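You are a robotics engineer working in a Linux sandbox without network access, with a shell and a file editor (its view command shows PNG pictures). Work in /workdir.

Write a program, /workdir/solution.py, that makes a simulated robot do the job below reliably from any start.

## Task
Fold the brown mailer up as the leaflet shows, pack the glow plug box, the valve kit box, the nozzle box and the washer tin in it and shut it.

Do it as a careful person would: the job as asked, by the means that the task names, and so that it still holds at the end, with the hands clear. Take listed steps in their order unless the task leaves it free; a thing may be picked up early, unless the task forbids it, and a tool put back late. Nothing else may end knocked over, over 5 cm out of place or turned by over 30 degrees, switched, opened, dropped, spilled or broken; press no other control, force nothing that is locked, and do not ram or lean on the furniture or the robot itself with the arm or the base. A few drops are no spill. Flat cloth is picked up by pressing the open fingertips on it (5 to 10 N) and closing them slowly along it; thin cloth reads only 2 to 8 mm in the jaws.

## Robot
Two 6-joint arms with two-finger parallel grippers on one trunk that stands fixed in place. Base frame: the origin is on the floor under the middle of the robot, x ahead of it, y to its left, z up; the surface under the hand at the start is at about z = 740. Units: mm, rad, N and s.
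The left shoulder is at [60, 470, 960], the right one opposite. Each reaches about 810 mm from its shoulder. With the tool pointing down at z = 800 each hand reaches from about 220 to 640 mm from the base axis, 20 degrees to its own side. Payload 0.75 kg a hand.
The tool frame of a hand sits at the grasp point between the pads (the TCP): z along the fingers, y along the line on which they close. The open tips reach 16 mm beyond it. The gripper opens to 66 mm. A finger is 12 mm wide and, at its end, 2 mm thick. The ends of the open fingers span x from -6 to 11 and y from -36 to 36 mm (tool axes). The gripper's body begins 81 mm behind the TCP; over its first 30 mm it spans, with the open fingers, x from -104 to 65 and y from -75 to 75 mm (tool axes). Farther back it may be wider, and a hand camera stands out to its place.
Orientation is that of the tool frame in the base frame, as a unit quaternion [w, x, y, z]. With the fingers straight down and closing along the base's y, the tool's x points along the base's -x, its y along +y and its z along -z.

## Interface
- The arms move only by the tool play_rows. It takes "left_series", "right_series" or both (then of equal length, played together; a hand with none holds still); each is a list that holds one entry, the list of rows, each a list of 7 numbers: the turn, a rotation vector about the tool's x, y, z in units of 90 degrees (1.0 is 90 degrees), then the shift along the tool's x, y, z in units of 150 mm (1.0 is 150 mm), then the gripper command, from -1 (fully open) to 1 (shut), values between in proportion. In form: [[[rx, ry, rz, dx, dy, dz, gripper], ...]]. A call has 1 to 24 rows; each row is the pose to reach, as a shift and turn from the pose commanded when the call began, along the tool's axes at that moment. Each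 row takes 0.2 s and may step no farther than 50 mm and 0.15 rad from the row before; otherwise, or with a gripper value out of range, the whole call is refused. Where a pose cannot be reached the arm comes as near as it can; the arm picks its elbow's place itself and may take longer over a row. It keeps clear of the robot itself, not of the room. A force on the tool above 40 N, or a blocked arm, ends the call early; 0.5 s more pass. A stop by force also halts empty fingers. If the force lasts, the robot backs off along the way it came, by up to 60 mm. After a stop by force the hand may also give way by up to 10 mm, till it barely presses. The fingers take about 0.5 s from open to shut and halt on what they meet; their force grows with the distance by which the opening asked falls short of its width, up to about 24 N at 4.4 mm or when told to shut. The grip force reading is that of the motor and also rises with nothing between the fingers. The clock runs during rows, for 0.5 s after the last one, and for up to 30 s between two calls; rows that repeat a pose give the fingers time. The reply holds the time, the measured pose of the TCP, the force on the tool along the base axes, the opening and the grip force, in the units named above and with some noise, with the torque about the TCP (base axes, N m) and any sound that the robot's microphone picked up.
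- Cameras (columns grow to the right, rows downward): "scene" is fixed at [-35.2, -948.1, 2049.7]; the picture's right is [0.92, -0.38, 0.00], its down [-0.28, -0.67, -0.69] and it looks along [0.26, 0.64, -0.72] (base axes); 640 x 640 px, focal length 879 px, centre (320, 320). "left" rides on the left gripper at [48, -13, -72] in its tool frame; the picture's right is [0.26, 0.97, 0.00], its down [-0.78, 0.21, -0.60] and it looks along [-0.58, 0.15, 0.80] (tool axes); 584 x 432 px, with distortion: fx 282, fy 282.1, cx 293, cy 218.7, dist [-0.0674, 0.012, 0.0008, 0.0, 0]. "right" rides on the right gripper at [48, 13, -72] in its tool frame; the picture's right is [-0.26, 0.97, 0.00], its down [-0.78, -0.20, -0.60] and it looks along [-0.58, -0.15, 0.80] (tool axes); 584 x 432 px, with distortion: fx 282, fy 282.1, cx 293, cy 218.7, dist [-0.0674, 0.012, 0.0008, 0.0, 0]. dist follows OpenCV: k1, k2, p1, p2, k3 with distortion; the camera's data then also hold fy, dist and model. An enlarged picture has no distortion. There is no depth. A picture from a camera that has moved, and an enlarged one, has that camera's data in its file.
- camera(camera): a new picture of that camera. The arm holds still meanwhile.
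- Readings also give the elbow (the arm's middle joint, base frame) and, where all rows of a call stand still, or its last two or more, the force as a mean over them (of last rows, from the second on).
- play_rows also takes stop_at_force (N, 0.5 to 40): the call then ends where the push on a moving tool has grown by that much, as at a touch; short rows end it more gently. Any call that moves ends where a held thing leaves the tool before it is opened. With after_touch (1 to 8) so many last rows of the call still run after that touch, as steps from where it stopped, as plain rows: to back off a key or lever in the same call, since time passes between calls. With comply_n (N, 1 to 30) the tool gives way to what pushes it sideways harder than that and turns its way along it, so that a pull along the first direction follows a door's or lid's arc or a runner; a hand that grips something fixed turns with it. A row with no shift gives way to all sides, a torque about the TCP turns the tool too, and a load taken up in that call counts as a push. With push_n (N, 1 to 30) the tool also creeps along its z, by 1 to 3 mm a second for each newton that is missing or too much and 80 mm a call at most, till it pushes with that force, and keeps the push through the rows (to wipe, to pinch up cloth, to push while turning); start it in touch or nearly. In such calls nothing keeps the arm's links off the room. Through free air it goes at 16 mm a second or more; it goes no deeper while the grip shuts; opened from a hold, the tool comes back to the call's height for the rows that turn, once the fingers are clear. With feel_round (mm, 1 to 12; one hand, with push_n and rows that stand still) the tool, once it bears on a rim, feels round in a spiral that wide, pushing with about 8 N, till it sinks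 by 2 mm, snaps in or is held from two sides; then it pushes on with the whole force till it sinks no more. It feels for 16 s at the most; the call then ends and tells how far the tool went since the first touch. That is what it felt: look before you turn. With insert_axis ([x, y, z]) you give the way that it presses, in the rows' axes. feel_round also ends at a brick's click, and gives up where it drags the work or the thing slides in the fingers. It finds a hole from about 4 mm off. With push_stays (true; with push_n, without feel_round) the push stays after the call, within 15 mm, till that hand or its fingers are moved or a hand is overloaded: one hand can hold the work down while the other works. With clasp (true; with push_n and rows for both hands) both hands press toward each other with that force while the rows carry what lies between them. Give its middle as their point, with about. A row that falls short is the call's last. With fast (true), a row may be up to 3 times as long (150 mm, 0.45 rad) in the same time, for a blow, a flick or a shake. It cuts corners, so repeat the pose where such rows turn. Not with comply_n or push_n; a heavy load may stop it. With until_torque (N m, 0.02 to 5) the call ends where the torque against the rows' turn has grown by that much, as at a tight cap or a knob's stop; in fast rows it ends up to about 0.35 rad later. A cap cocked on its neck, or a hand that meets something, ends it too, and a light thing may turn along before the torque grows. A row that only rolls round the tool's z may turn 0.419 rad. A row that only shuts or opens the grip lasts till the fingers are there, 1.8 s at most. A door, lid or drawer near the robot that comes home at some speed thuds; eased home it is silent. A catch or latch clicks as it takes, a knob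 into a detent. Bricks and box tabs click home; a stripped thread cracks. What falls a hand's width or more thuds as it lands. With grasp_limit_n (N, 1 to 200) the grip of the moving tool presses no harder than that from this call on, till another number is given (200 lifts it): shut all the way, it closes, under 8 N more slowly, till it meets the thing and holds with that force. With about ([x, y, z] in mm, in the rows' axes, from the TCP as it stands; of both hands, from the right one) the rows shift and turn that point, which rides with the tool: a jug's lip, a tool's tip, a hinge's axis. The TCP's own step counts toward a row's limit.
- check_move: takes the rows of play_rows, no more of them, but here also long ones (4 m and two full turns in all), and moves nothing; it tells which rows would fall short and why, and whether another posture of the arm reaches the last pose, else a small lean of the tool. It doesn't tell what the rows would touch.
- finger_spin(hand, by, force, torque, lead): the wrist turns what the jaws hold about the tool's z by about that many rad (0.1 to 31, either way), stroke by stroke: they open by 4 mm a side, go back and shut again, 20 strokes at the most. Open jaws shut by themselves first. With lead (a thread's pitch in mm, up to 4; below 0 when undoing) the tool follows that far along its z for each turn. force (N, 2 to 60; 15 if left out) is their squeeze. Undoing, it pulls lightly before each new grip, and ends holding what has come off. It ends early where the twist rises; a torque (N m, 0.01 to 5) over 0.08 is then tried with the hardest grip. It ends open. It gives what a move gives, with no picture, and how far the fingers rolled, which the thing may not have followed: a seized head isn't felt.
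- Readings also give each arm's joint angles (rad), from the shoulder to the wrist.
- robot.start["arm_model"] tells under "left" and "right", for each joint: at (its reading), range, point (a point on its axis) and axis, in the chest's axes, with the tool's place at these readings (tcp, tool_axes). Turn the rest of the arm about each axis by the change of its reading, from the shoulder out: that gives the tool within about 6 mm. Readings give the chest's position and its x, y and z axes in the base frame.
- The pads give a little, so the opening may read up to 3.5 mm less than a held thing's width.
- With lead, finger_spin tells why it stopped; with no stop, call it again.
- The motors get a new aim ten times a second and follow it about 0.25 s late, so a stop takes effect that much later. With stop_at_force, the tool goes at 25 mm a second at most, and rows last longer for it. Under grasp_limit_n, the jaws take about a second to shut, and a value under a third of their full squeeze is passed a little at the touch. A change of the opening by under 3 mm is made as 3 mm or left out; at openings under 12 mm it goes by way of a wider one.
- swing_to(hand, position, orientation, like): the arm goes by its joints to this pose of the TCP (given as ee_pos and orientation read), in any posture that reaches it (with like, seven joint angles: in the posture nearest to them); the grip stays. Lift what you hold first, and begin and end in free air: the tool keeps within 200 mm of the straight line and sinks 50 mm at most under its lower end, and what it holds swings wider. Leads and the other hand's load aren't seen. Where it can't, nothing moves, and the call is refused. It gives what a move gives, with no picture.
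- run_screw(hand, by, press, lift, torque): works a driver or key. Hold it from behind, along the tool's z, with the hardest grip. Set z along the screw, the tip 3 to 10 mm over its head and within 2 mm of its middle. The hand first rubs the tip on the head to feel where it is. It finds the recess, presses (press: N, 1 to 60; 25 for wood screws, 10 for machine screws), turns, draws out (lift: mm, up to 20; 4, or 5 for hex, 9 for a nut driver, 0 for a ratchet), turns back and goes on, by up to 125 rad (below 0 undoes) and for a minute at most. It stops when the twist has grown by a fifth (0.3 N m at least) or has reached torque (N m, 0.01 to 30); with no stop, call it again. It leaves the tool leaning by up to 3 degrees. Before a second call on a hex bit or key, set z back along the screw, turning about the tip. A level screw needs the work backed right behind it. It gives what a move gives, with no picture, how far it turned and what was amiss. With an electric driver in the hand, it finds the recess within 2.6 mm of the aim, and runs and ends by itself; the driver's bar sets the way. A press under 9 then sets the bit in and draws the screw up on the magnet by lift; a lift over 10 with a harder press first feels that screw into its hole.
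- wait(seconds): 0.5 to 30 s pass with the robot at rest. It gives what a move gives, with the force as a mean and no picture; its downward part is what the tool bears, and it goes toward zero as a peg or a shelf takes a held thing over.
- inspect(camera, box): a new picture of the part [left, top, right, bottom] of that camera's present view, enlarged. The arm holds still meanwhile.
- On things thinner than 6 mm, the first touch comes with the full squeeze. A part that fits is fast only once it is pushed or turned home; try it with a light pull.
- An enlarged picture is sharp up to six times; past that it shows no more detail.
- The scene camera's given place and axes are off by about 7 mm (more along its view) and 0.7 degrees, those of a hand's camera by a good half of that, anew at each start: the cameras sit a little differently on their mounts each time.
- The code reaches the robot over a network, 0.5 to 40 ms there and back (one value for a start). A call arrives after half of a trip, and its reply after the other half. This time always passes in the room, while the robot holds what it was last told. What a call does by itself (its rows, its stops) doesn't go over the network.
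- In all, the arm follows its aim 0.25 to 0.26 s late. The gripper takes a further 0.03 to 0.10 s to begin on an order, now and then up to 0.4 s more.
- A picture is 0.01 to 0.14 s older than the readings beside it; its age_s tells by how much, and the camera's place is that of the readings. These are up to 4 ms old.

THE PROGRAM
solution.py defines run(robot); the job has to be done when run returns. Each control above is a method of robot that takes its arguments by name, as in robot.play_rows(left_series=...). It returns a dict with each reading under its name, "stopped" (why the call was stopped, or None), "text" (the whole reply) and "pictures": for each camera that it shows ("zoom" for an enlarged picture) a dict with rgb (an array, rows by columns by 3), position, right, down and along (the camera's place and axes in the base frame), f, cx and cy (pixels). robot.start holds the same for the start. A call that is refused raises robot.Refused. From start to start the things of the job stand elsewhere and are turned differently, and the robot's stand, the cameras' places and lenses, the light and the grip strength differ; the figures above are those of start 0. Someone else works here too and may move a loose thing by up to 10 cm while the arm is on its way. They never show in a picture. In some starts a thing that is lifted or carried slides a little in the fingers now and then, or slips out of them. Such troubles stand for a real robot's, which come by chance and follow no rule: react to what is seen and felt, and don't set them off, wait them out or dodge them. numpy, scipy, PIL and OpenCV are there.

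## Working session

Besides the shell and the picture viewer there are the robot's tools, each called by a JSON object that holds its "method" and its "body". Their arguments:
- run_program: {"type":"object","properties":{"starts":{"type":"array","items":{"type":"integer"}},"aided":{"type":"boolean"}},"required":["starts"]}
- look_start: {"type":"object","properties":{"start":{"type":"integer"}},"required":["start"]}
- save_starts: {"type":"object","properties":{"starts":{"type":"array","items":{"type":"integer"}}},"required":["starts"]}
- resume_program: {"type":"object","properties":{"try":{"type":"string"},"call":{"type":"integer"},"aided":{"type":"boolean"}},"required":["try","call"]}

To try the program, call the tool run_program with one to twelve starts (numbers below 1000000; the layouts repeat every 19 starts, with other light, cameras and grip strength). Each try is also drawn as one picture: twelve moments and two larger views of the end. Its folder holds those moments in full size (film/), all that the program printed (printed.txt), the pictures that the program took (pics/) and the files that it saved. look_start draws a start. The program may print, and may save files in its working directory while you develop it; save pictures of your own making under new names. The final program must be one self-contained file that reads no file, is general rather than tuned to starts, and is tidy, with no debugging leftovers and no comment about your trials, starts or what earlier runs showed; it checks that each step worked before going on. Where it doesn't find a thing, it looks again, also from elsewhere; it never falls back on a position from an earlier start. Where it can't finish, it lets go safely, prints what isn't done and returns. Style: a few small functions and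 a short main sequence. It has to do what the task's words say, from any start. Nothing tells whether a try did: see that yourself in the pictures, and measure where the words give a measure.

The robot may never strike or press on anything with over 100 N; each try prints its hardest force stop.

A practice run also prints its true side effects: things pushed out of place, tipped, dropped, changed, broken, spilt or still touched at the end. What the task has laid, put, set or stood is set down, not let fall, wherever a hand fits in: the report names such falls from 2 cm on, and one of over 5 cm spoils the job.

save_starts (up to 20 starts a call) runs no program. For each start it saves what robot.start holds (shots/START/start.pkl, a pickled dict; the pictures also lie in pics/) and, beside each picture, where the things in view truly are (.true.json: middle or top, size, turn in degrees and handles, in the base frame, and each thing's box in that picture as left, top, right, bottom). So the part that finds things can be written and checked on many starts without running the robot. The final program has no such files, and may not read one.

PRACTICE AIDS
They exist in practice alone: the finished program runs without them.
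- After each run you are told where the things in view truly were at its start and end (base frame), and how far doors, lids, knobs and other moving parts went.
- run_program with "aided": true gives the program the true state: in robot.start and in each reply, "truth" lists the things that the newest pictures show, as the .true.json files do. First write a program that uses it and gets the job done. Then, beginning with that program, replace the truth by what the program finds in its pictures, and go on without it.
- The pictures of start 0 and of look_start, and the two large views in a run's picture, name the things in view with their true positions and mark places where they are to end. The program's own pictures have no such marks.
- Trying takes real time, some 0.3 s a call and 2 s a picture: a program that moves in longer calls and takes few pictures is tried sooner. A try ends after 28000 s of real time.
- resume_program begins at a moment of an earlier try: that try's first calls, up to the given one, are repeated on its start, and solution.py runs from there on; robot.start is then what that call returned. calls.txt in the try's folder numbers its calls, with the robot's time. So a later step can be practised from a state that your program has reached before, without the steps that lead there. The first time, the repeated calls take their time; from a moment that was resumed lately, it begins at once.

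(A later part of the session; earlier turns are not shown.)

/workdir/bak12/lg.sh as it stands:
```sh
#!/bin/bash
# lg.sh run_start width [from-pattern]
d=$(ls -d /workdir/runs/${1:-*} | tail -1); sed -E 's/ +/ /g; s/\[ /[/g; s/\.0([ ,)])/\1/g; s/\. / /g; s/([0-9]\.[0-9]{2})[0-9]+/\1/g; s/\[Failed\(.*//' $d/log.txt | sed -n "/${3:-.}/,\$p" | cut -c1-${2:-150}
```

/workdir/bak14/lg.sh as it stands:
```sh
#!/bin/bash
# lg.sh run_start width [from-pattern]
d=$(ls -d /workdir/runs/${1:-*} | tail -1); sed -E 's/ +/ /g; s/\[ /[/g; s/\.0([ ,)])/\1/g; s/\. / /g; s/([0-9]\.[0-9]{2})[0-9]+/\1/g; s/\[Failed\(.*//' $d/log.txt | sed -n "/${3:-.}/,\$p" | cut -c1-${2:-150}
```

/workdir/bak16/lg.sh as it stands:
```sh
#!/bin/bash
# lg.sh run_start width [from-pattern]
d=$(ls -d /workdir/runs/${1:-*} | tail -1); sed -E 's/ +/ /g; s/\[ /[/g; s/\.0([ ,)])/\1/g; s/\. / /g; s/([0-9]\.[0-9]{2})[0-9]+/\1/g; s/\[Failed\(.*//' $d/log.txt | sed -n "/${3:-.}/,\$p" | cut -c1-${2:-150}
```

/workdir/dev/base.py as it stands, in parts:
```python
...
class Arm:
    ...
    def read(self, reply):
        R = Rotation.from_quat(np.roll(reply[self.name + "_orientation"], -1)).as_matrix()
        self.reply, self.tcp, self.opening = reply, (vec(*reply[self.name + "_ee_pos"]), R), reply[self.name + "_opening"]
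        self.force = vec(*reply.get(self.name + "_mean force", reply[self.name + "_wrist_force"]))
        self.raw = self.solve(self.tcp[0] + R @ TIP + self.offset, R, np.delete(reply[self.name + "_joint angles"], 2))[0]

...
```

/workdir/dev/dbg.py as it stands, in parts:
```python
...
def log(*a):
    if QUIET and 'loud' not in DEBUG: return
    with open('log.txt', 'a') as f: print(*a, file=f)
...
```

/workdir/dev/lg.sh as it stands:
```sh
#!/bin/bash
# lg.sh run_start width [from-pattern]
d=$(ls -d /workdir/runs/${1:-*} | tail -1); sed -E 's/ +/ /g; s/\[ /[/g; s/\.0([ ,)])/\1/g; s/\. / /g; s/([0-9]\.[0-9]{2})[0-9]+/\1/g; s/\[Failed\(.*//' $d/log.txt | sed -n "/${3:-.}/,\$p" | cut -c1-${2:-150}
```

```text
truly, at the end (base frame, mm): brown mailer middle [359.0, 108.0, 742.0], turned -82.0 degrees; glow plug box middle [515.0, -230.0, 762.0], turned -93.0 degrees; brown mailer inside top [363.0, 108.0, 743.0], turned -82.0 degrees; valve kit box middle [454.0, -193.0, 761.0], turned -93.0 degrees; nozzle box middle [340.0, -173.0, 762.0], turned -99.0 degrees; washer tin middle [381.0, -258.0, 761.0], turned -96.0 degrees; blue cloth middle [363.0, -409.0, 758.0], its own corners [[484.0, -383.0, 751.0], [438.0, -460.0, 741.0], [268.0, -389.0, 741.0], [374.0, -319.0, 748.0]], 26% lying open; brown mailer left lid wing middle [412.0, 219.0, 852.0], turned to 1.4 degrees (shut 90.0, open 0.0); orange t-shirt middle [440.0, 536.0, 783.0], its own corners (two of the hem, then the upper outer ends) [[321.0, 541.0, 749.0], [479.0, 550.0, 745.0], [336.0, 424.0, 756.0], [366.0, 620.0, 749.0]], the middle of its top edge [565.0, 459.0, 746.0], 14% lying open; brown mailer left inner wall middle [335.0, 290.0, 754.0], turned to 23.5 degrees (shut 90.0, open 0.0); laundry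 tray middle [446.0, 528.0, 762.0], turned -92.0 degrees; brown mailer left wall top middle [339.0, 261.0, 742.0], turned to 1.0 degrees (shut 90.0, open 0.0); brown mailer left front ear middle [286.0, 212.0, 769.0], turned to -0.9 degrees (shut 90.0, open 0.0); brown mailer left back ear middle [401.0, 228.0, 769.0], turned to 0.9 degrees (shut 90.0, open 0.0); brown mailer left outer wall middle [343.0, 229.0, 742.0], turned to 0.1 degrees (shut 90.0, open 0.0); brown mailer tuck flap middle [435.0, 118.0, 928.0], turned to 0.0 degrees (shut 90.0, open 0.0)
truly, parts that move: brown mailer front wall turns from 90 (shut) to 0 (open) degrees: 0 at the start, 0 to 139.8 on the way, 80.1 at the end; brown mailer back wall turns from 90 (shut) to 0 (open) degrees: -0 at the start, -0.1 to 141.5 on the way, 82.7 at the end; brown mailer right outer wall turns from 90 (shut) to 0 (open) degrees: -0 at the start, -0.2 to 1.7 on the way, -0 at the end; brown mailer right front ear turns from 90 (shut) to 0 (open) degrees: -0 at the start, -7 to -0 on the way, -0.9 at the end; brown mailer left outer wall turns from 90 (shut) to 0 (open) degrees: -0 at the start, -11.4 to 0.2 on the way, 0.1 at the end; brown mailer left front ear turns from 90 (shut) to 0 (open) degrees: -0 at the start, -7 to -0 on the way, -0.9 at the end; brown mailer right back ear turns from 90 (shut) to 0 (open) degrees: 0 at the start, -11.2 to 0.6 on the way, -1.1 at the end; brown mailer right wall top turns from 90 (shut) to 0 (open) degrees: 0 at the start, -0.3 to 0.7 on the way, -0.1 at the end

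start 78: the program ran to its end; ended at 484 s after 228 calls; force stops 0; side effects: none; picture: runs/104_start78/film.png
truly, at the start (base frame, mm): brown mailer middle [438.0, 228.0, 741.0], turned -67.0 degrees; glow plug box middle [564.0, -96.0, 762.0], turned -81.0 degrees; brown mailer inside top [441.0, 229.0, 743.0], turned -67.0 degrees; valve kit box middle [497.0, -73.0, 761.0], turned -81.0 degrees; nozzle box middle [381.0, -78.0, 762.0], turned -87.0 degrees; washer tin middle [440.0, -152.0, 761.0], turned -84.0 degrees; brown mailer front wall middle [361.0, 195.0, 741.0], turned to 0.0 degrees (shut 90.0, open 0.0); brown mailer right front ear middle [406.0, 91.0, 741.0], turned to -0.0 degrees (shut 90.0, open 0.0); brown mailer left front ear middle [318.0, 301.0, 741.0], turned to -0.0 degrees (shut 90.0, open 0.0); brown mailer right outer wall middle [485.0, 115.0, 741.0], turned to -0.0 degrees (shut 90.0, open 0.0); brown mailer left outer wall middle [390.0, 340.0, 741.0], turned to -0.0 degrees (shut 90.0, open 0.0); brown mailer right wall top middle [498.0, 85.0, 741.0], turned to 0.0 degrees (shut 90.0, open 0.0); brown mailer back wall middle [514.0, 260.0, 741.0], turned to -0.0 degrees (shut 90.0, open 0.0); brown mailer right back ear middle [557.0, 154.0, 741.0], turned to 0.0 degrees (shut 90.0, open 0.0); brown mailer left wall top middle [378.0, 370.0, 741.0], turned to 0.0 degrees (shut 90.0, open 0.0); brown mailer right inner wall middle [510.0, 55.0, 741.0], turned to 0.0 degrees (shut 90.0, open 0.0)
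truly, at the end (base frame, mm): brown mailer middle [404.0, 203.0, 742.0], turned -87.0 degrees; glow plug box middle [564.0, -96.0, 762.0], turned -81.0 degrees; brown mailer inside top [408.0, 204.0, 743.0], turned -87.0 degrees; valve kit box middle [497.0, -73.0, 761.0], turned -81.0 degrees; nozzle box middle [381.0, -78.0, 762.0], turned -87.0 degrees; washer tin middle [440.0, -152.0, 761.0], turned -84.0 degrees; brown mailer left lid wing middle [468.0, 310.0, 851.0], turned to 1.4 degrees (shut 90.0, open 0.0); brown mailer left front ear middle [339.0, 313.0, 769.0], turned to -0.9 degrees (shut 90.0, open 0.0); brown mailer left inner wall middle [394.0, 387.0, 754.0], turned to 24.7 degrees (shut 90.0, open 0.0); orange t-shirt middle [391.0, 601.0, 783.0], its own corners (two of the hem, then the upper outer ends) [[273.0, 591.0, 749.0], [428.0, 621.0, 745.0], [303.0, 477.0, 756.0], [307.0, 675.0, 749.0]], the middle of its top edge [525.0, 541.0, 746.0], 14% lying open; blue cloth middle [436.0, -346.0, 758.0], its own corners [[553.0, -305.0, 751.0], [516.0, -386.0, 741.0], [338.0, -338.0, 741.0], [435.0, -255.0, 748.0]], 26% lying open; brown mailer tuck flap middle [485.0, 208.0, 928.0], turned to -0.1 degrees (shut 90.0, open 0.0); brown mailer left wall top middle [395.0, 358.0, 742.0], turned to 1.2 degrees (shut 90.0, open 0.0); brown mailer left back ear middle [454.0, 320.0, 769.0], turned to 5.8 degrees (shut 90.0, open 0.0); brown mailer left outer wall middle [397.0, 326.0, 742.0], turned to 0.1 degrees (shut 90.0, open 0.0); laundry tray middle [399.0, 594.0, 762.0], turned -85.0 degrees
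truly, parts that move: brown mailer front wall turns from 90 (shut) to 0 (open) degrees: 0 at the start, 0 to 139 on the way, 79.8 at the end; brown mailer right front ear turns from 90 (shut) to 0 (open) degrees: -0 at the start, -6.2 to 1.1 on the way, -0.9 at the end; brown mailer left front ear turns from 90 (shut) to 0 (open) degrees: -0 at the start, -6.2 to 0.1 on the way, -0.9 at the end; brown mailer right outer wall turns from 90 (shut) to 0 (open) degrees: -0 at the start, -0.3 to 1.9 on the way, -0.1 at the end; brown mailer left outer wall turns from 90 (shut) to 0 (open) degrees: -0 at the start, -8.3 to 1.1 on the way, 0.1 at the end; brown mailer right wall top turns from 90 (shut) to 0 (open) degrees: 0 at the start, -0.3 to 0.7 on the way, -0 at the end; brown mailer back wall turns from 90 (shut) to 0 (open) degrees: -0 at the start, -1.7 to 139.3 on the way, 81.3 at the end; brown mailer right back ear turns from 90 (shut) to 0 (open) degrees: 0 at the start, -6.7 to 0.5 on the way, -1 at the end

start 80: the program ran to its end; ended at 474 s after 232 calls; force stops 1, the hardest at 40 N; side effects: none; picture: runs/104_start80/film.png
truly, at the start (base frame, mm): brown mailer middle [379.0, 329.0, 741.0], turned -66.0 degrees; glow plug box middle [573.0, -12.0, 762.0], turned -74.0 degrees; brown mailer inside top [382.0, 330.0, 743.0], turned -66.0 degrees; valve kit box middle [504.0, 3.0, 761.0], turned -74.0 degrees; nozzle box middle [389.0, -14.0, 762.0], turned -80.0 degrees; washer tin middle [455.0, -81.0, 761.0], turned -77.0 degrees; brown mailer front wall middle [303.0, 295.0, 741.0], turned to 0.0 degrees (shut 90.0, open 0.0); brown mailer right front ear middle [350.0, 192.0, 741.0], turned to -0.0 degrees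 (shut 90.0, open 0.0); brown mailer right outer wall middle [428.0, 217.0, 741.0], turned to -0.0 degrees (shut 90.0, open 0.0); brown mailer back wall middle [455.0, 362.0, 741.0], turned to -0.0 degrees (shut 90.0, open 0.0); brown mailer left front ear middle [258.0, 400.0, 741.0], turned to -0.0 degrees (shut 90.0, open 0.0); brown mailer left outer wall middle [329.0, 441.0, 741.0], turned to -0.0 degrees (shut 90.0, open 0.0); brown mailer right wall top middle [441.0, 187.0, 741.0], turned to 0.0 degrees (shut 90.0, open 0.0); brown mailer right back ear middle [499.0, 258.0, 741.0], turned to 0.0 degrees (shut 90.0, open 0.0); spares board middle [483.0, -32.0, 746.0], turned -77.0 degrees; brown mailer left back ear middle [408.0, 466.0, 741.0], turned to 0.0 degrees (shut 90.0, open 0.0)
truly, at the end (base frame, mm): brown mailer middle [377.0, 272.0, 742.0], turned -84.0 degrees; glow plug box middle [573.0, -12.0, 762.0], turned -74.0 degrees; brown mailer inside top [381.0, 273.0, 743.0], turned -84.0 degrees; valve kit box middle [504.0, 3.0, 761.0], turned -74.0 degrees; nozzle box middle [389.0, -14.0, 762.0], turned -80.0 degrees; washer tin middle [455.0, -81.0, 761.0], turned -77.0 degrees; brown mailer left lid wing middle [434.0, 381.0, 852.0], turned to 1.2 degrees (shut 90.0, open 0.0); brown mailer tuck flap middle [454.0, 279.0, 928.0], turned to 0.0 degrees (shut 90.0, open 0.0); brown mailer left front ear middle [308.0, 380.0, 770.0], turned to -4.7 degrees (shut 90.0, open 0.0); brown mailer left inner wall middle [359.0, 453.0, 758.0], turned to 35.0 degrees (shut 90.0, open 0.0); brown mailer lid middle [445.0, 279.0, 851.0], turned to 0.7 degrees (shut 90.0, open 0.0); brown mailer left back ear middle [422.0, 391.0, 770.0], turned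 to 3.4 degrees (shut 90.0, open 0.0); brown mailer left wall top middle [362.0, 427.0, 742.0], turned to 1.3 degrees (shut 90.0, open 0.0); brown mailer left outer wall middle [365.0, 394.0, 742.0], turned to -0.8 degrees (shut 90.0, open 0.0); brown mailer front wall middle [321.0, 267.0, 770.0], turned to 85.5 degrees (shut 90.0, open 0.0); brown mailer back wall middle [434.0, 278.0, 771.0], turned to 82.2 degrees (shut 90.0, open 0.0)
truly, parts that move: brown mailer front wall turns from 90 (shut) to 0 (open) degrees: 0 at the start, 0 to 143.8 on the way, 85.5 at the end; brown mailer right front ear turns from 90 (shut) to 0 (open) degrees: -0 at the start, -16.3 to -0 on the way, -4.7 at the end; brown mailer right outer wall turns from 90 (shut) to 0 (open) degrees: -0 at the start, -0.5 to 2.1 on the way, 0.2 at the end; brown mailer back wall turns from 90 (shut) to 0 (open) degrees: -0 at the start, -1.1 to 140.5 on the way, 82.2 at the end; brown mailer left front ear turns from 90 (shut) to 0 (open) degrees: -0 at the start, -16.3 to -0 on the way, -4.7 at the end; brown mailer left outer wall turns from 90 (shut) to 0 (open) degrees: -0 at the start, -8.4 to 0.5 on the way, -0.8 at the end; brown mailer right wall top turns from 90 (shut) to 0 (open) degrees: 0 at the start, -0.4 to 0 on the way, -0.3 at the end; brown mailer right back ear turns from 90 (shut) to 0 (open) degrees: 0 at the start, -9 to 0.2 on the way, -1.1 at the end

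start 81: the program ran to its end; ended at 638 s after 290 calls; force stops 0; side effects: none; picture: runs/104_start81/film.png
truly, at the start (base frame, mm): brown mailer middle [372.0, 10.0, 741.0], turned -89.0 degrees; glow plug box middle [288.0, -296.0, 762.0], turned 87.0 degrees; brown mailer inside top [376.0, 10.0, 743.0], turned -89.0 degrees; valve kit box middle [348.0, -333.0, 761.0], turned 87.0 degrees; nozzle box middle [462.0, -354.0, 762.0], turned 81.0 degrees; washer tin middle [422.0, -269.0, 761.0], turned 84.0 degrees; brown mailer front wall middle [290.0, 8.0, 741.0], turned to 0.0 degrees (shut 90.0, open 0.0); brown mailer right front ear middle [293.0, -105.0, 741.0], turned to -0.0 degrees (shut 90.0, open 0.0); brown mailer left front ear middle [289.0, 122.0, 741.0], turned to -0.0 degrees (shut 90.0, open 0.0); brown mailer right outer wall middle [375.0, -113.0, 741.0], turned to -0.0 degrees (shut 90.0, open 0.0); blue cloth middle [291.0, -491.0, 758.0], its own corners [[414.0, -477.0, 751.0], [360.0, -548.0, 741.0], [197.0, -462.0, 741.0], [310.0, -402.0, 748.0]], 26% lying open; brown mailer left outer wall middle [370.0, 132.0, 741.0], turned to -0.0 degrees (shut 90.0, open 0.0); brown mailer right wall top middle [375.0, -145.0, 741.0], turned to 0.0 degrees (shut 90.0, open 0.0); spares board middle [379.0, -306.0, 746.0], turned 84.0 degrees; brown mailer back wall middle [456.0, 11.0, 741.0], turned to -0.0 degrees (shut 90.0, open 0.0); brown mailer left wall top middle [370.0, 165.0, 741.0], turned to 0.0 degrees (shut 90.0, open 0.0)
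truly, at the end (base frame, mm): brown mailer middle [358.0, 28.0, 742.0], turned -90.0 degrees; glow plug box middle [288.0, -296.0, 762.0], turned 87.0 degrees; brown mailer inside top [362.0, 28.0, 743.0], turned -90.0 degrees; valve kit box middle [348.0, -333.0, 761.0], turned 87.0 degrees; nozzle box middle [462.0, -354.0, 762.0], turned 81.0 degrees; washer tin middle [422.0, -269.0, 761.0], turned 84.0 degrees; blue cloth middle [291.0, -491.0, 758.0], its own corners [[414.0, -477.0, 751.0], [360.0, -548.0, 741.0], [197.0, -462.0, 741.0], [310.0, -402.0, 748.0]], 26% lying open; orange t-shirt middle [455.0, 443.0, 783.0], its own corners (two of the hem, then the upper outer ends) [[337.0, 459.0, 749.0], [496.0, 454.0, 745.0], [342.0, 341.0, 756.0], [389.0, 533.0, 749.0]], the middle of its top edge [573.0, 355.0, 746.0], 14% lying open; spares board middle [379.0, -306.0, 746.0], turned 84.0 degrees; laundry tray middle [461.0, 434.0, 762.0], turned -98.0 degrees; brown mailer left inner wall middle [359.0, 207.0, 761.0], turned to 41.1 degrees (shut 90.0, open 0.0); brown mailer left lid wing middle [428.0, 131.0, 851.0], turned to 1.4 degrees (shut 90.0, open 0.0); yellow peg middle [561.0, -439.0, 746.0], turned -3.0 degrees; red peg middle [568.0, -390.0, 746.0], turned -12.0 degrees; brown mailer left wall top middle [358.0, 183.0, 742.0], turned to 1.1 degrees (shut 90.0, open 0.0); brown mailer left front ear middle [297.0, 142.0, 768.0], turned to -1.0 degrees (shut 90.0, open 0.0)
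truly, parts that move: brown mailer front wall turns from 90 (shut) to 0 (open) degrees: 0 at the start, 0 to 137.8 on the way, 75.8 at the end; brown mailer right front ear turns from 90 (shut) to 0 (open) degrees: -0 at the start, -4.3 to -0 on the way, -1 at the end; brown mailer left front ear turns from 90 (shut) to 0 (open) degrees: -0 at the start, -4.3 to -0 on the way, -1 at the end; brown mailer right outer wall turns from 90 (shut) to 0 (open) degrees: -0 at the start, -0.1 to 1.5 on the way, -0 at the end; brown mailer left outer wall turns from 90 (shut) to 0 (open) degrees: -0 at the start, -9.4 to 0.3 on the way, -9.4 at the end; brown mailer right wall top turns from 90 (shut) to 0 (open) degrees: 0 at the start, -0.4 to 0.3 on the way, -0.3 at the end; brown mailer back wall turns from 90 (shut) to 0 (open) degrees: -0 at the start, -0.1 to 139.3 on the way, 81.4 at the end; brown mailer left wall top turns from 90 (shut) to 0 (open) degrees: 0 at the start, 0 to 12.9 on the way, 1.1 at the end

start 83: the program ran to its end; ended at 419 s after 209 calls; force stops 0; side effects: none; picture: runs/104_start83/film.png
truly, at the start (base frame, mm): brown mailer middle [441.0, 225.0, 741.0], turned -52.0 degrees; glow plug box middle [612.0, -115.0, 762.0], turned -76.0 degrees; brown mailer inside top [444.0, 227.0, 743.0], turned -52.0 degrees; valve kit box middle [543.0, -98.0, 761.0], turned -76.0 degrees; nozzle box middle [428.0, -113.0, 762.0], turned -82.0 degrees; washer tin middle [492.0, -181.0, 761.0], turned -79.0 degrees; brown mailer front wall middle [376.0, 174.0, 741.0], turned to 0.0 degrees (shut 90.0, open 0.0); blue cloth middle [500.0, -338.0, 758.0], its own corners [[609.0, -280.0, 751.0], [585.0, -366.0, 741.0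], [403.0, -345.0, 741.0], [485.0, -249.0, 748.0]], 26% lying open; brown mailer right front ear middle [447.0, 85.0, 741.0], turned to -0.0 degrees (shut 90.0, open 0.0); brown mailer left front ear middle [307.0, 264.0, 741.0], turned to -0.0 degrees (shut 90.0, open 0.0); brown mailer right outer wall middle [516.0, 128.0, 741.0], turned to -0.0 degrees (shut 90.0, open 0.0); brown mailer left outer wall middle [365.0, 321.0, 741.0], turned to -0.0 degrees (shut 90.0, open 0.0); brown mailer right wall top middle [536.0, 103.0, 741.0], turned to 0.0 degrees (shut 90.0, open 0.0); brown mailer left wall top middle [346.0, 347.0, 741.0], turned to 0.0 degrees (shut 90.0, open 0.0); brown mailer right inner wall middle [556.0, 78.0, 741.0], turned to 0.0 degrees (shut 90.0, open 0.0); brown mailer back wall middle [506.0, 276.0, 741.0], turned to -0.0 degrees (shut 90.0, open 0.0)
truly, at the end (base frame, mm): brown mailer middle [388.0, 176.0, 742.0], turned -79.0 degrees; glow plug box middle [612.0, -115.0, 762.0], turned -76.0 degrees; brown mailer inside top [392.0, 177.0, 743.0], turned -79.0 degrees; valve kit box middle [543.0, -98.0, 761.0], turned -76.0 degrees; nozzle box middle [428.0, -113.0, 762.0], turned -82.0 degrees; washer tin middle [492.0, -181.0, 761.0], turned -79.0 degrees; brown mailer left lid wing middle [430.0, 289.0, 852.0], turned to 0.6 degrees (shut 90.0, open 0.0); orange t-shirt middle [312.0, 591.0, 783.0], its own corners (two of the hem, then the upper outer ends) [[197.0, 563.0, 749.0], [346.0, 616.0, 745.0], [244.0, 455.0, 756.0], [218.0, 651.0, 749.0]], the middle of its top edge [454.0, 552.0, 746.0], 14% lying open; brown mailer left inner wall middle [353.0, 353.0, 760.0], turned to 37.9 degrees (shut 90.0, open 0.0); brown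 mailer tuck flap middle [456.0, 190.0, 929.0], turned to 0.0 degrees (shut 90.0, open 0.0); brown mailer left front ear middle [309.0, 276.0, 769.0], turned to -1.0 degrees (shut 90.0, open 0.0); brown mailer left wall top middle [358.0, 328.0, 742.0], turned to 1.3 degrees (shut 90.0, open 0.0); laundry tray middle [321.0, 585.0, 762.0], turned -76.0 degrees; brown mailer left back ear middle [423.0, 299.0, 769.0], turned to -5.6 degrees (shut 90.0, open 0.0); brown mailer left outer wall middle [364.0, 296.0, 742.0], turned to 0.1 degrees (shut 90.0, open 0.0); brown mailer lid middle [450.0, 188.0, 852.0], turned to 0.4 degrees (shut 90.0, open 0.0)
truly, parts that move: brown mailer front wall turns from 90 (shut) to 0 (open) degrees: 0 at the start, 0 to 140.7 on the way, 83.6 at the end; brown mailer right front ear turns from 90 (shut) to 0 (open) degrees: -0 at the start, -8.9 to -0 on the way, -1 at the end; brown mailer left front ear turns from 90 (shut) to 0 (open) degrees: -0 at the start, -8.9 to -0 on the way, -1 at the end; brown mailer right outer wall turns from 90 (shut) to 0 (open) degrees: -0 at the start, -2.6 to 0.4 on the way, -0 at the end; brown mailer left outer wall turns from 90 (shut) to 0 (open) degrees: -0 at the start, -0.1 to 0.3 on the way, 0.1 at the end; brown mailer right wall top turns from 90 (shut) to 0 (open) degrees: 0 at the start, -0.3 to 0.8 on the way, -0.1 at the end; brown mailer left wall top turns from 90 (shut) to 0 (open) degrees: 0 at the start, 0 to 9.2 on the way, 1.3 at the end; brown mailer right inner wall turns from 90 (shut) to 0 (open) degrees: 0 at the start, 0 to 1.6 on the way, 0.2 at the end

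start 84: the program ran to its end; ended at 418 s after 204 calls; force stops 0; side effects: none; picture: runs/104_start84/film.png
truly, at the start (base frame, mm): brown mailer middle [360.0, 241.0, 741.0], turned -67.0 degrees; glow plug box middle [539.0, -111.0, 762.0], turned -75.0 degrees; brown mailer inside top [364.0, 242.0, 743.0], turned -67.0 degrees; valve kit box middle [471.0, -94.0, 761.0], turned -75.0 degrees; nozzle box middle [355.0, -110.0, 762.0], turned -81.0 degrees; washer tin middle [420.0, -178.0, 761.0], turned -78.0 degrees; brown mailer right outer wall middle [408.0, 128.0, 741.0], turned to -0.0 degrees (shut 90.0, open 0.0); brown mailer right front ear middle [329.0, 104.0, 741.0], turned to -0.0 degrees (shut 90.0, open 0.0); brown mailer right wall top middle [421.0, 98.0, 741.0], turned to 0.0 degrees (shut 90.0, open 0.0); brown mailer front wall middle [284.0, 208.0, 741.0], turned to 0.0 degrees (shut 90.0, open 0.0); brown mailer right back ear middle [480.0, 168.0, 741.0], turned to 0.0 degrees (shut 90.0, open 0.0); brown mailer back wall middle [437.0, 273.0, 741.0], turned to -0.0 degrees (shut 90.0, open 0.0); brown mailer right inner wall middle [433.0, 69.0, 741.0], turned to 0.0 degrees (shut 90.0, open 0.0); brown mailer right lid wing middle [552.0, 210.0, 741.0], turned to 0.0 degrees (shut 90.0, open 0.0); brown mailer lid middle [512.0, 305.0, 741.0], turned to -0.0 degrees (shut 90.0, open 0.0); brown mailer left outer wall middle [313.0, 353.0, 741.0], turned to -0.0 degrees (shut 90.0, open 0.0)
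truly, at the end (base frame, mm): brown mailer middle [391.0, 195.0, 742.0], turned -85.0 degrees; glow plug box middle [539.0, -111.0, 762.0], turned -75.0 degrees; brown mailer inside top [395.0, 195.0, 743.0], turned -85.0 degrees; valve kit box middle [471.0, -94.0, 761.0], turned -75.0 degrees; nozzle box middle [355.0, -110.0, 762.0], turned -81.0 degrees; washer tin middle [420.0, -178.0, 761.0], turned -78.0 degrees; brown mailer left lid wing middle [450.0, 303.0, 852.0], turned to 1.4 degrees (shut 90.0, open 0.0); brown mailer left inner wall middle [377.0, 378.0, 753.0], turned to 23.9 degrees (shut 90.0, open 0.0); brown mailer left front ear middle [323.0, 303.0, 769.0], turned to -0.7 degrees (shut 90.0, open 0.0); brown mailer tuck flap middle [468.0, 201.0, 928.0], turned to -0.0 degrees (shut 90.0, open 0.0); orange t-shirt middle [312.0, 617.0, 783.0], its own corners (two of the hem, then the upper outer ends) [[195.0, 598.0, 749.0], [348.0, 639.0, 745.0], [233.0, 487.0, 756.0], [223.0, 684.0, 749.0]], the middle of its top edge [450.0, 567.0, 746.0], 14% lying open; brown mailer left wall top middle [379.0, 349.0, 742.0], turned to 0.7 degrees (shut 90.0, open 0.0); brown mailer left back ear middle [438.0, 313.0, 769.0], turned to 3.8 degrees (shut 90.0, open 0.0); blue cloth middle [428.0, -324.0, 758.0], its own corners [[541.0, -274.0, 751.0], [511.0, -359.0, 741.0], [330.0, -324.0, 741.0], [420.0, -234.0, 748.0]], 26% lying open; brown mailer left outer wall middle [381.0, 317.0, 742.0], turned to 0.0 degrees (shut 90.0, open 0.0); brown mailer lid middle [459.0, 200.0, 851.0], turned to 0.8 degrees (shut 90.0, open 0.0)
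truly, parts that move: brown mailer right outer wall turns from 90 (shut) to 0 (open) degrees: -0 at the start, -0.1 to 1.9 on the way, 0 at the end; brown mailer right front ear turns from 90 (shut) to 0 (open) degrees: -0 at the start, -13.2 to -0 on the way, -0.7 at the end; brown mailer right wall top turns from 90 (shut) to 0 (open) degrees: 0 at the start, -0.3 to 0.5 on the way, -0.2 at the end; brown mailer front wall turns from 90 (shut) to 0 (open) degrees: 0 at the start, 0 to 142.7 on the way, 80.3 at the end; brown mailer right back ear turns from 90 (shut) to 0 (open) degrees: 0 at the start, -9.5 to 0.1 on the way, -0.9 at the end; brown mailer back wall turns from 90 (shut) to 0 (open) degrees: -0 at the start, -0.1 to 140.7 on the way, 82.4 at the end; brown mailer right inner wall turns from 90 (shut) to 0 (open) degrees: 0 at the start, 0 to 0.3 on the way, 0.2 at the end; brown mailer right lid wing turns from 90 (shut) to 0 (open) degrees: 0 at the start, 0 to 0.1 on the way, 0.1 at the end

start 85: the program ran to its end; ended at 580 s after 260 calls; force stops 2, the hardest at 40 N; side effects: none; picture: runs/104_start85/film.png
truly, at the start (base frame, mm): brown mailer middle [388.0, 231.0, 741.0], turned -92.0 degrees; glow plug box middle [576.0, -107.0, 762.0], turned -83.0 degrees; brown mailer inside top [392.0, 231.0, 743.0], turned -92.0 degrees; valve kit box middle [510.0, -81.0, 761.0], turned -83.0 degrees; nozzle box middle [394.0, -82.0, 762.0], turned -89.0 degrees; washer tin middle [449.0, -158.0, 761.0], turned -86.0 degrees; brown mailer right front ear middle [302.0, 121.0, 741.0], turned to -0.0 degrees (shut 90.0, open 0.0); brown mailer front wall middle [306.0, 235.0, 741.0], turned to 0.0 degrees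 (shut 90.0, open 0.0); brown mailer right outer wall middle [383.0, 109.0, 741.0], turned to -0.0 degrees (shut 90.0, open 0.0); brown mailer right wall top middle [382.0, 77.0, 741.0], turned to 0.0 degrees (shut 90.0, open 0.0); brown mailer right inner wall middle [381.0, 45.0, 741.0], turned to 0.0 degrees (shut 90.0, open 0.0); spares board middle [484.0, -113.0, 746.0], turned -86.0 degrees; brown mailer right back ear middle [465.0, 114.0, 741.0], turned to 0.0 degrees (shut 90.0, open 0.0); brown mailer left front ear middle [312.0, 348.0, 741.0], turned to -0.0 degrees (shut 90.0, open 0.0); brown mailer back wall middle [472.0, 228.0, 741.0], turned to -0.0 degrees (shut 90.0, open 0.0); brown mailer left outer wall middle [394.0, 354.0, 741.0], turned to -0.0 degrees (shut 90.0, open 0.0)
truly, at the end (base frame, mm): brown mailer middle [308.0, 229.0, 742.0], turned -70.0 degrees; glow plug box middle [576.0, -107.0, 762.0], turned -83.0 degrees; brown mailer inside top [312.0, 230.0, 744.0], turned -70.0 degrees; valve kit box middle [510.0, -81.0, 761.0], turned -83.0 degrees; nozzle box middle [394.0, -82.0, 762.0], turned -89.0 degrees; washer tin middle [449.0, -158.0, 761.0], turned -86.0 degrees; brown mailer left lid wing middle [334.0, 347.0, 854.0], turned to 1.0 degrees (shut 90.0, open 0.0); brown mailer tuck flap middle [378.0, 253.0, 929.0], turned to 0.2 degrees (shut 90.0, open 0.0); brown mailer lid middle [371.0, 251.0, 852.0], turned to 1.0 degrees (shut 90.0, open 0.0); brown mailer left back ear middle [323.0, 355.0, 771.0], turned to 0.4 degrees (shut 90.0, open 0.0); brown mailer left inner wall middle [245.0, 400.0, 756.0], turned to 30.8 degrees (shut 90.0, open 0.0); orange t-shirt middle [308.0, 609.0, 783.0], its own corners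 (two of the hem, then the upper outer ends) [[192.0, 585.0, 749.0], [343.0, 633.0, 745.0], [235.0, 476.0, 756.0], [216.0, 672.0, 749.0]], the middle of its top edge [449.0, 565.0, 746.0], 14% lying open; brown mailer left wall top middle [255.0, 374.0, 742.0], turned to 1.2 degrees (shut 90.0, open 0.0); brown mailer left front ear middle [215.0, 315.0, 771.0], turned to -0.9 degrees (shut 90.0, open 0.0); brown mailer left outer wall middle [266.0, 344.0, 742.0], turned to -2.1 degrees (shut 90.0, open 0.0); laundry tray middle [317.0, 603.0, 762.0], turned -78.0 degrees
truly, parts that move: brown mailer right front ear turns from 90 (shut) to 0 (open) degrees: -0 at the start, -11.4 to -0 on the way, -0.9 at the end; brown mailer front wall turns from 90 (shut) to 0 (open) degrees: 0 at the start, 0 to 141.8 on the way, 84 at the end; brown mailer right outer wall turns from 90 (shut) to 0 (open) degrees: -0 at the start, -0.3 to 2.6 on the way, 0.5 at the end; brown mailer right wall top turns from 90 (shut) to 0 (open) degrees: 0 at the start, -0.3 to 5.9 on the way, -0.1 at the end; brown mailer right inner wall turns from 90 (shut) to 0 (open) degrees: 0 at the start, 0 to 5.3 on the way, 0.1 at the end; brown mailer right back ear turns from 90 (shut) to 0 (open) degrees: 0 at the start, -12.2 to 0.1 on the way, -1 at the end; brown mailer left front ear turns from 90 (shut) to 0 (open) degrees: -0 at the start, -11.4 to -0 on the way, -0.9 at the end; brown mailer back wall turns from 90 (shut) to 0 (open) degrees: -0 at the start, -0 to 142 on the way, 83.4 at the end

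start 86: the program ran to its end; ended at 448 s after 217 calls; force stops 1, the hardest at 40 N; side effects: none; picture: runs/104_start86/film.png
truly, at the start (base frame, mm): brown mailer middle [378.0, 193.0, 741.0], turned -81.0 degrees; glow plug box middle [518.0, -132.0, 762.0], turned -80.0 degrees; brown mailer inside top [382.0, 193.0, 743.0], turned -81.0 degrees; valve kit box middle [451.0, -111.0, 761.0], turned -80.0 degrees; nozzle box middle [335.0, -118.0, 762.0], turned -86.0 degrees; washer tin middle [395.0, -190.0, 761.0], turned -83.0 degrees; spares board middle [427.0, -144.0, 746.0], turned -83.0 degrees; brown mailer front wall middle [296.0, 180.0, 741.0], turned to 0.0 degrees (shut 90.0, open 0.0); brown mailer right front ear middle [315.0, 68.0, 741.0], turned to -0.0 degrees (shut 90.0, open 0.0); brown mailer right outer wall middle [397.0, 72.0, 741.0], turned to -0.0 degrees (shut 90.0, open 0.0); brown mailer right wall top middle [401.0, 40.0, 741.0], turned to 0.0 degrees (shut 90.0, open 0.0); brown mailer back wall middle [460.0, 205.0, 741.0], turned to -0.0 degrees (shut 90.0, open 0.0); brown mailer left front ear middle [280.0, 293.0, 741.0], turned to -0.0 degrees (shut 90.0, open 0.0); brown mailer right inner wall middle [406.0, 8.0, 741.0], turned to 0.0 degrees (shut 90.0, open 0.0); brown mailer right back ear middle [476.0, 93.0, 741.0], turned to 0.0 degrees (shut 90.0, open 0.0); blue cloth middle [362.0, -375.0, 758.0], its own corners [[481.0, -342.0, 751.0], [439.0, -421.0, 741.0], [265.0, -360.0, 741.0], [367.0, -284.0, 748.0]], 26% lying open
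truly, at the end (base frame, mm): brown mailer middle [409.0, 181.0, 742.0], turned -85.0 degrees; glow plug box middle [518.0, -132.0, 762.0], turned -80.0 degrees; brown mailer inside top [413.0, 182.0, 743.0], turned -85.0 degrees; valve kit box middle [451.0, -111.0, 761.0], turned -80.0 degrees; nozzle box middle [335.0, -118.0, 762.0], turned -86.0 degrees; washer tin middle [395.0, -190.0, 761.0], turned -83.0 degrees; blue cloth middle [362.0, -375.0, 758.0], its own corners [[481.0, -342.0, 751.0], [439.0, -421.0, 741.0], [265.0, -360.0, 741.0], [367.0, -284.0, 748.0]], 26% lying open; brown mailer left lid wing middle [468.0, 290.0, 852.0], turned to 0.4 degrees (shut 90.0, open 0.0); orange t-shirt middle [383.0, 577.0, 783.0], its own corners (two of the hem, then the upper outer ends) [[264.0, 574.0, 749.0], [421.0, 594.0, 745.0], [288.0, 459.0, 756.0], [303.0, 656.0, 749.0]], the middle of its top edge [514.0, 509.0, 746.0], 14% lying open; brown mailer left inner wall middle [394.0, 364.0, 754.0], turned to 25.2 degrees (shut 90.0, open 0.0); brown mailer left front ear middle [342.0, 290.0, 769.0], turned to -0.8 degrees (shut 90.0, open 0.0); laundry tray middle [390.0, 569.0, 762.0], turned -88.0 degrees; brown mailer left wall top middle [396.0, 336.0, 742.0], turned to 0.7 degrees (shut 90.0, open 0.0); brown mailer tuck flap middle [484.0, 187.0, 928.0], turned to 0.9 degrees (shut 90.0, open 0.0); brown mailer left outer wall middle [399.0, 303.0, 742.0], turned to 0.1 degrees (shut 90.0, open 0.0); brown mailer left back ear middle [456.0, 299.0, 769.0], turned to 1.1 degrees (shut 90.0, open 0.0)
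truly, parts that move: brown mailer front wall turns from 90 (shut) to 0 (open) degrees: 0 at the start, 0 to 140.4 on the way, 83.4 at the end; brown mailer right front ear turns from 90 (shut) to 0 (open) degrees: -0 at the start, -8.3 to 0.3 on the way, -0.8 at the end; brown mailer right outer wall turns from 90 (shut) to 0 (open) degrees: -0 at the start, -0.4 to 1.6 on the way, -0.2 at the end; brown mailer right wall top turns from 90 (shut) to 0 (open) degrees: 0 at the start, -0.3 to 1.2 on the way, -0.1 at the end; brown mailer back wall turns from 90 (shut) to 0 (open) degrees: -0 at the start, -1.6 to 141.1 on the way, 82.7 at the end; brown mailer left front ear turns from 90 (shut) to 0 (open) degrees: -0 at the start, -8.3 to 0.1 on the way, -0.8 at the end; brown mailer right inner wall turns from 90 (shut) to 0 (open) degrees: 0 at the start, 0 to 1.3 on the way, 0.2 at the end; brown mailer right back ear turns from 90 (shut) to 0 (open) degrees: 0 at the start, -10.5 to 1 on the way, -0.8 at the end

start 88: the program ran to its end; ended at 555 s after 252 calls; force stops 5, the hardest at 53 N; side effects: none; picture: runs/104_start88/film.png
truly, at the start (base frame, mm): brown mailer middle [481.0, 341.0, 741.0], turned -149.0 degrees; glow plug box middle [539.0, -47.0, 762.0], turned -95.0 degrees; brown mailer inside top [483.0, 338.0, 743.0], turned -149.0 degrees; valve kit box middle [480.0, -9.0, 761.0], turned -95.0 degrees; nozzle box middle [366.0, 15.0, 762.0], turned -101.0 degrees; washer tin middle [404.0, -71.0, 761.0], turned -98.0 degrees; spares board middle [448.0, -35.0, 746.0], turned -98.0 degrees; brown mailer right inner wall middle [320.0, 246.0, 741.0], turned to 0.0 degrees (shut 90.0, open 0.0); brown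 mailer right wall top middle [348.0, 262.0, 741.0], turned to 0.0 degrees (shut 90.0, open 0.0); brown mailer right outer wall middle [376.0, 279.0, 741.0], turned to -0.0 degrees (shut 90.0, open 0.0); brown mailer right back ear middle [425.0, 213.0, 741.0], turned to 0.0 degrees (shut 90.0, open 0.0); brown mailer right front ear middle [342.0, 354.0, 741.0], turned to -0.0 degrees (shut 90.0, open 0.0); blue cloth middle [381.0, -291.0, 758.0], its own corners [[501.0, -259.0, 751.0], [458.0, -338.0, 741.0], [285.0, -276.0, 741.0], [387.0, -200.0, 748.0]], 26% lying open; brown mailer right lid wing middle [476.0, 147.0, 741.0], turned to 0.0 degrees (shut 90.0, open 0.0); brown mailer back wall middle [523.0, 270.0, 741.0], turned to -0.0 degrees (shut 90.0, open 0.0); brown mailer front wall middle [439.0, 412.0, 741.0], turned to 0.0 degrees (shut 90.0, open 0.0)
truly, at the end (base frame, mm): brown mailer middle [350.0, 280.0, 742.0], turned -108.0 degrees; glow plug box middle [539.0, -47.0, 762.0], turned -95.0 degrees; brown mailer inside top [353.0, 279.0, 743.0], turned -108.0 degrees; valve kit box middle [480.0, -9.0, 761.0], turned -95.0 degrees; nozzle box middle [366.0, 15.0, 762.0], turned -101.0 degrees; washer tin middle [404.0, -71.0, 761.0], turned -98.0 degrees; brown mailer left front ear middle [329.0, 406.0, 769.0], turned to -5.3 degrees (shut 90.0, open 0.0); brown mailer front wall middle [295.0, 298.0, 770.0], turned to 83.7 degrees (shut 90.0, open 0.0); brown mailer left outer wall middle [388.0, 396.0, 742.0], turned to -0.0 degrees (shut 90.0, open 0.0); brown mailer left wall top middle [399.0, 427.0, 742.0], turned to 0.3 degrees (shut 90.0, open 0.0); brown mailer left inner wall middle [409.0, 457.0, 744.0], turned to 5.3 degrees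 (shut 90.0, open 0.0); brown mailer left back ear middle [445.0, 361.0, 772.0], turned to 44.4 degrees (shut 90.0, open 0.0); blue cloth middle [381.0, -291.0, 758.0], its own corners [[501.0, -259.0, 751.0], [458.0, -338.0, 741.0], [285.0, -276.0, 741.0], [387.0, -200.0, 748.0]], 26% lying open; brown mailer left lid wing middle [516.0, 333.0, 811.0], turned to 0.3 degrees (shut 90.0, open 0.0); brown mailer back wall middle [422.0, 256.0, 760.0], turned to 38.7 degrees (shut 90.0, open 0.0); brown mailer lid middle [483.0, 236.0, 811.0], turned to 0.1 degrees (shut 90.0, open 0.0)
truly, parts that move: brown mailer right inner wall turns from 90 (shut) to 0 (open) degrees: 0 at the start, 0 to 0.6 on the way, 0.3 at the end; brown mailer right wall top turns from 90 (shut) to 0 (open) degrees: 0 at the start, -0.4 to 0.6 on the way, -0.3 at the end; brown mailer right outer wall turns from 90 (shut) to 0 (open) degrees: -0 at the start, -0.7 to 0.5 on the way, 0 at the end; brown mailer right back ear turns from 90 (shut) to 0 (open) degrees: 0 at the start, 0 to 1.1 on the way, 1 at the end; brown mailer right front ear turns from 90 (shut) to 0 (open) degrees: -0 at the start, -16.9 to 1.1 on the way, -5.3 at the end; brown mailer right lid wing turns from 90 (shut) to 0 (open) degrees: 0 at the start, 0 to 0.5 on the way, 0.5 at the end; brown mailer back wall turns from 90 (shut) to 0 (open) degrees: -0 at the start, -0.2 to 39.7 on the way, 38.7 at the end; brown mailer front wall turns from 90 (shut) to 0 (open) degrees: 0 at the start, 0 to 144 on the way, 83.7 at the end
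Not done: fold up the back wall, fold the left side, fold the left wing, fold the right side, fold the right wing, find the things, pack the things, shut the lid. The reason: the left hand was stopped in row 3 (left hand): the force on the tool passed its limit at 40 N (the readings are from after the stop); the commanded pose is now the measured one.

start 89: the program ran to its end; ended at 535 s after 239 calls; force stops 0; side effects: none; picture: runs/104_start89/film.png
truly, at the start (base frame, mm): brown mailer middle [302.0, 328.0, 741.0], turned -80.0 degrees; glow plug box middle [524.0, -11.0, 762.0], turned -74.0 degrees; valve kit box middle [454.0, 4.0, 761.0], turned -74.0 degrees; nozzle box middle [340.0, -16.0, 762.0], turned -80.0 degrees; washer tin middle [407.0, -82.0, 761.0], turned -77.0 degrees; brown mailer lid middle [464.0, 357.0, 741.0], turned to -0.0 degrees (shut 90.0, open 0.0); brown mailer back wall middle [384.0, 343.0, 741.0], turned to -0.0 degrees (shut 90.0, open 0.0); brown mailer left lid wing middle [447.0, 458.0, 741.0], turned to 0.0 degrees (shut 90.0, open 0.0); brown mailer tuck flap middle [541.0, 370.0, 741.0], turned to -0.0 degrees (shut 90.0, open 0.0); brown mailer left back ear middle [363.0, 454.0, 741.0], turned to 0.0 degrees (shut 90.0, open 0.0); brown mailer right lid wing middle [483.0, 255.0, 741.0], turned to 0.0 degrees (shut 90.0, open 0.0); spares board middle [434.0, -32.0, 746.0], turned -77.0 degrees; brown mailer right back ear middle [402.0, 230.0, 741.0], turned to 0.0 degrees (shut 90.0, open 0.0); brown mailer left outer wall middle [281.0, 449.0, 741.0], turned to -0.0 degrees (shut 90.0, open 0.0); brown mailer left wall top middle [275.0, 481.0, 741.0], turned to 0.0 degrees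 (shut 90.0, open 0.0); brown mailer right inner wall middle [335.0, 144.0, 741.0], turned to 0.0 degrees (shut 90.0, open 0.0)
truly, at the end (base frame, mm): brown mailer middle [372.0, 274.0, 742.0], turned -79.0 degrees; glow plug box middle [524.0, -11.0, 762.0], turned -74.0 degrees; brown mailer inside top [376.0, 275.0, 743.0], turned -79.0 degrees; valve kit box middle [454.0, 4.0, 761.0], turned -74.0 degrees; nozzle box middle [340.0, -16.0, 762.0], turned -80.0 degrees; washer tin middle [407.0, -82.0, 761.0], turned -77.0 degrees; brown mailer left lid wing middle [418.0, 388.0, 852.0], turned to 0.3 degrees (shut 90.0, open 0.0); brown mailer tuck flap middle [447.0, 289.0, 928.0], turned to 0.0 degrees (shut 90.0, open 0.0); brown mailer left front ear middle [293.0, 374.0, 769.0], turned to -0.7 degrees (shut 90.0, open 0.0); brown mailer left inner wall middle [336.0, 450.0, 760.0], turned to 40.4 degrees (shut 90.0, open 0.0); brown mailer lid middle [438.0, 287.0, 851.0], turned to 0.7 degrees (shut 90.0, open 0.0); brown mailer left back ear middle [405.0, 396.0, 769.0], turned to 2.1 degrees (shut 90.0, open 0.0); brown mailer left wall top middle [341.0, 426.0, 742.0], turned to 0.9 degrees (shut 90.0, open 0.0); brown mailer left outer wall middle [347.0, 394.0, 742.0], turned to 0.0 degrees (shut 90.0, open 0.0); brown mailer front wall middle [315.0, 262.0, 770.0], turned to 83.2 degrees (shut 90.0, open 0.0); brown mailer back wall middle [428.0, 285.0, 770.0], turned to 82.4 degrees (shut 90.0, open 0.0)
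truly, parts that move: brown mailer lid turns from 90 (shut) to 0 (open) degrees: -0 at the start, -0.1 to 3.9 on the way, 0.7 at the end; brown mailer back wall turns from 90 (shut) to 0 (open) degrees: -0 at the start, -0.1 to 140.7 on the way, 82.4 at the end; brown mailer left lid wing turns from 90 (shut) to 0 (open) degrees: 0 at the start, 0 to 0.3 on the way, 0.3 at the end; brown mailer tuck flap turns from 90 (shut) to 0 (open) degrees: -0 at the start, -0 to -0 on the way, 0 at the end; brown mailer left back ear turns from 90 (shut) to 0 (open) degrees: 0 at the start, -12.6 to 94.3 on the way, 2.1 at the end; brown mailer right lid wing turns from 90 (shut) to 0 (open) degrees: 0 at the start, 0 to 0.2 on the way, 0.2 at the end; brown mailer right back ear turns from 90 (shut) to 0 (open) degrees: 0 at the start, -9.6 to 0.3 on the way, -1 at the end; brown mailer left outer wall turns from 90 (shut) to 0 (open) degrees: -0 at the start, -10.6 to 0.4 on the way, 0 at the end
```

```bash
cd /workdir/dev; cat > lv.py <<'EOF'
import glob,re,sys
for d in sorted(glob.glob('/workdir/runs/'+sys.argv[1]+'*')):
    L=open(d+'/log.txt').read().split('\n'); out=[]; n=0
    for i,l in enumerate(L):
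        if l.startswith('landed'): n+=1
        if l.startswith('FAILED'): out.append('FAIL'); n=0
        if l.startswith('== mark'): out.append('[%s %d]'%(l.split()[2],float(l.split()[-1])))
        if l.startswith('edge'):
            g=next((x for x in L[i:] if x.startswith('gauge')),'g ? ? ? ?').split()
            out.append('%s*%d>%s'%(''.join(w[0] for w in g[1:-3])+g[-4][-1],n,g[-1].split('.')[0])); n=0
    print(d.split('start')[1],' '.join(out))
EOF
python3 lv.py 104; for s in 72 80 85 86 88; do echo == $s; ./lg.sh 104_start$s 110 | grep -v "^@\|^go" | grep -B3 "TXT.*stopped" | grep -v "^--"; done
```

```text
71 [s0 40] beL*3>29 beL*1>49 [s1 97] ft*1>25 ft*1>40 [s2 146] [s3 234] [s4 324] iL*1>25 iL*1>38 [s5 449]
72 [s0 33] beL*1>27 beL*1>48 FAIL [s1 87] ft*4>22 ft*3>40 [s2 174] FAIL [s3 287] [s4 411] ft*1>87 FAIL ft*3>87 FAIL ft*2>87 FAIL ??*1>? FAIL
77 [s0 41] beL*1>28 beL*1>49 [s1 93] ft*1>22 ft*1>39 [s2 142] [s3 236] [s4 320] iL*2>23 [s5 489]
78 [s0 41] beL*1>26 beL*1>45 [s1 92] ft*4>16 ft*4>32 [s2 158] [s3 255] [s4 355] iL*4>24 [s5 468]
80 [s0 35] beL*1>28 beL*1>49 [s1 88] ft*1>20 ft*1>37 [s2 143] [s3 237] [s4 271] ft*1>85 FAIL iL*1>20 iL*1>35 [s5 457]
81 [s0 41] [s1 41] ft*2>15 ft*2>27 ft*2>38 [s2 157] [s3 241] beL*1>24 beL*1>40 FAIL [s4 492] iL*2>24 iL*1>41 [s5 623]
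83 [s0 38] beL*4>27 beL*4>52 [s1 101] ft*1>21 ft*1>36 [s2 152] [s3 246] [s4 285] iL*4>23 iL*1>38 [s5 403]
84 [s0 40] beL*1>26 beL*1>51 [s1 84] ft*3>21 ft*1>35 [s2 140] [s3 199] [s4 286] iL*4>23 [s5 398]
85 [s0 41] beL*1>22 beL*1>50 [s1 87] ft*1>22 ft*4>42 [s2 142] [s3 200] [s4 237] ft*1>84 FAIL iL*1>20 iL*1>31 FAIL [s5 560]
86 [s0 40] beL*1>26 beL*1>45 [s1 85] beL*2>44 FAIL ft*1>29 ft*1>45 [s2 198] [s3 257] [s4 330] iL*1>25 [s5 434]
88 [s0 39] beL*1>22 beL*1>49 FAIL [s1 100] ft*1>23 ft*1>41 [s2 150] [s3 245] [s4 339] ft*1>83 FAIL ft*1>83 FAIL ft*1>83 FAIL ??*1>? FAIL
89 [s0 33] beL*1>24 beL*1>45 [s1 80] ft*1>21 ft*1>35 [s2 166] [s3 282] [s4 327] iL*1>20 iL*1>40 [s5 518]
== 72
 #58 LBE=82
 #59 LBE=98
rolled 35.5 41 [-2.3 1.8 29.3]
 TXT 60 73.5 ['stopped in row 2 (left hand): the force on the tool passed its limit at 46 N (the readings are 
thread 9.33 [(2.1, 0, -38, 7), (3, 0, -38, 22), (1.2, 14, -68, 7), (0.8, 14, -68, 7), (0.6, 14, -68, 7), (0.3,
thread 8.12 [(1.6, 0, -38, 7), (2.4, 0, -38, 7), (1.3, 0, -38, 22), (0.8, 14, -68, 7), (0.6, 14, -68, 7), (0.3
look 0.34 20 [2.3 -2.5 -0.2] 0.8
 TXT 134 206.7 ['stopped in row 14 (left hand): the force on the tool passed its limit at 40 N (the readings a
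edge 62.6 -0.4 [3.1 0.6 23 ]
 #226 LWT=4 LIW=3
 #227 LWT=9 LIW=9
 TXT 228 429 ['stopped in row 3 (left hand): the force on the tool passed its limit at 42 N (the readings are 
edge 60.9 1.2 [4.6 0.3 18.8]
 #251 LIW=4
 #252 LWT=7 LIW=10
 TXT 253 475.8 ['stopped in row 3 (left hand): the force on the tool passed its limit at 40 N (the readings ar
edge 60.9 1.5 [1.9 1.9 20.6]
 #273 LWT=5 LIW=4
 #274 LWT=10 LIW=10
 TXT 275 518.2 ['stopped in row 3 (left hand): the force on the tool passed its limit at 51 N (the readings ar
edge 62.2 0.2 [4.4 0.8 19.5]
 #293 LWT=5 LIW=4
 #294 LWT=10 LIW=10
 TXT 295 559.7 ['stopped in row 3 (left hand): the force on the tool passed its limit at 47 N (the readings ar
== 80
 #74 FW=19
 #75 FW=31
 #76 FW=43
 TXT 77 107.1 ['stopped in row 3 (left hand): the held thing left the tool; the commanded pose is now the meas
landed -0 [-4.9 1.3 12.1]
edge 62.1 0.5 [1.4 1.6 29.4]
 #156 LWT=3 LIW=3
 TXT 157 290.7 ['stopped in row 4 (left hand): the force on the tool passed its limit at 40 N (the readings ar
== 85
landed -0.8 [-4.4 1.5 13.5]
edge 65.1 -0.5 [1 0.5 23.7]
 #142 LIW=3 LWT=3
 TXT 143 252.8 ['stopped in row 4 (left hand): the force on the tool passed its limit at 40 N (the readings ar
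thread 11.91 [(1.7, 62, 79, 29), (3, 75, 79, 29), (2.4, 62, 59, 14), (1.6, 62, 59, -1), (0.7, 50, 39, -31), (0
thread 5.36 [(1.2, 28, 79, 89), (1.6, 40, 79, 104), (0.9, 40, 59, 89), (0.7, 50, 59, 89), (0.3, 50, 39, 74), (
look 0.53 16 [1.9 0.3 -1.3] -0.0
 TXT 215 436 ['stopped in row 24 (right hand): the force on the tool passed its limit at 40 N (the readings ar
== 86
 #91 FW=52
rolled 54.5 29 [-11.4 9.7 28.4]
 #92 FW=21 BW=-2 x=393
 TXT 93 136.8 ['stopped in row 2 (left hand): the force on the tool passed its limit at 40 N (the readings are
== 88
 #58 LBE=45
 #59 LBE=72
 #60 LBE=82
 TXT 61 85 ['stopped in row 3 (left hand): the force on the tool passed its limit at 53 N (the readings are fr
edge 62.4 0.2 [4 1 19.3]
 #183 LWT=3 LIW=3
 #184 LWT=8 LIW=9
 TXT 185 385 ['stopped in row 3 (left hand): the force on the tool passed its limit at 40 N (the readings are 
edge 61.5 1 [2.3 0.8 22.6]
 #204 LWT=3 LIW=3
 #205 LWT=8 LIW=9
 TXT 206 439.3 ['stopped in row 3 (left hand): the force on the tool passed its limit at 41 N (the readings ar
edge 62.3 1.3 [1.3 1.7 20.8]
 #225 LWT=3 LIW=3
 #226 LWT=8 LIW=9
 TXT 227 492.7 ['stopped in row 3 (left hand): the force on the tool passed its limit at 40 N (the readings ar
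edge 60.6 2.7 [3 1.3 21.5]
 #246 LIW=5
 #247 LWT=5 LIW=12
 TXT 248 548.7 ['stopped in row 3 (left hand): the force on the tool passed its limit at 40 N (the readings ar
```

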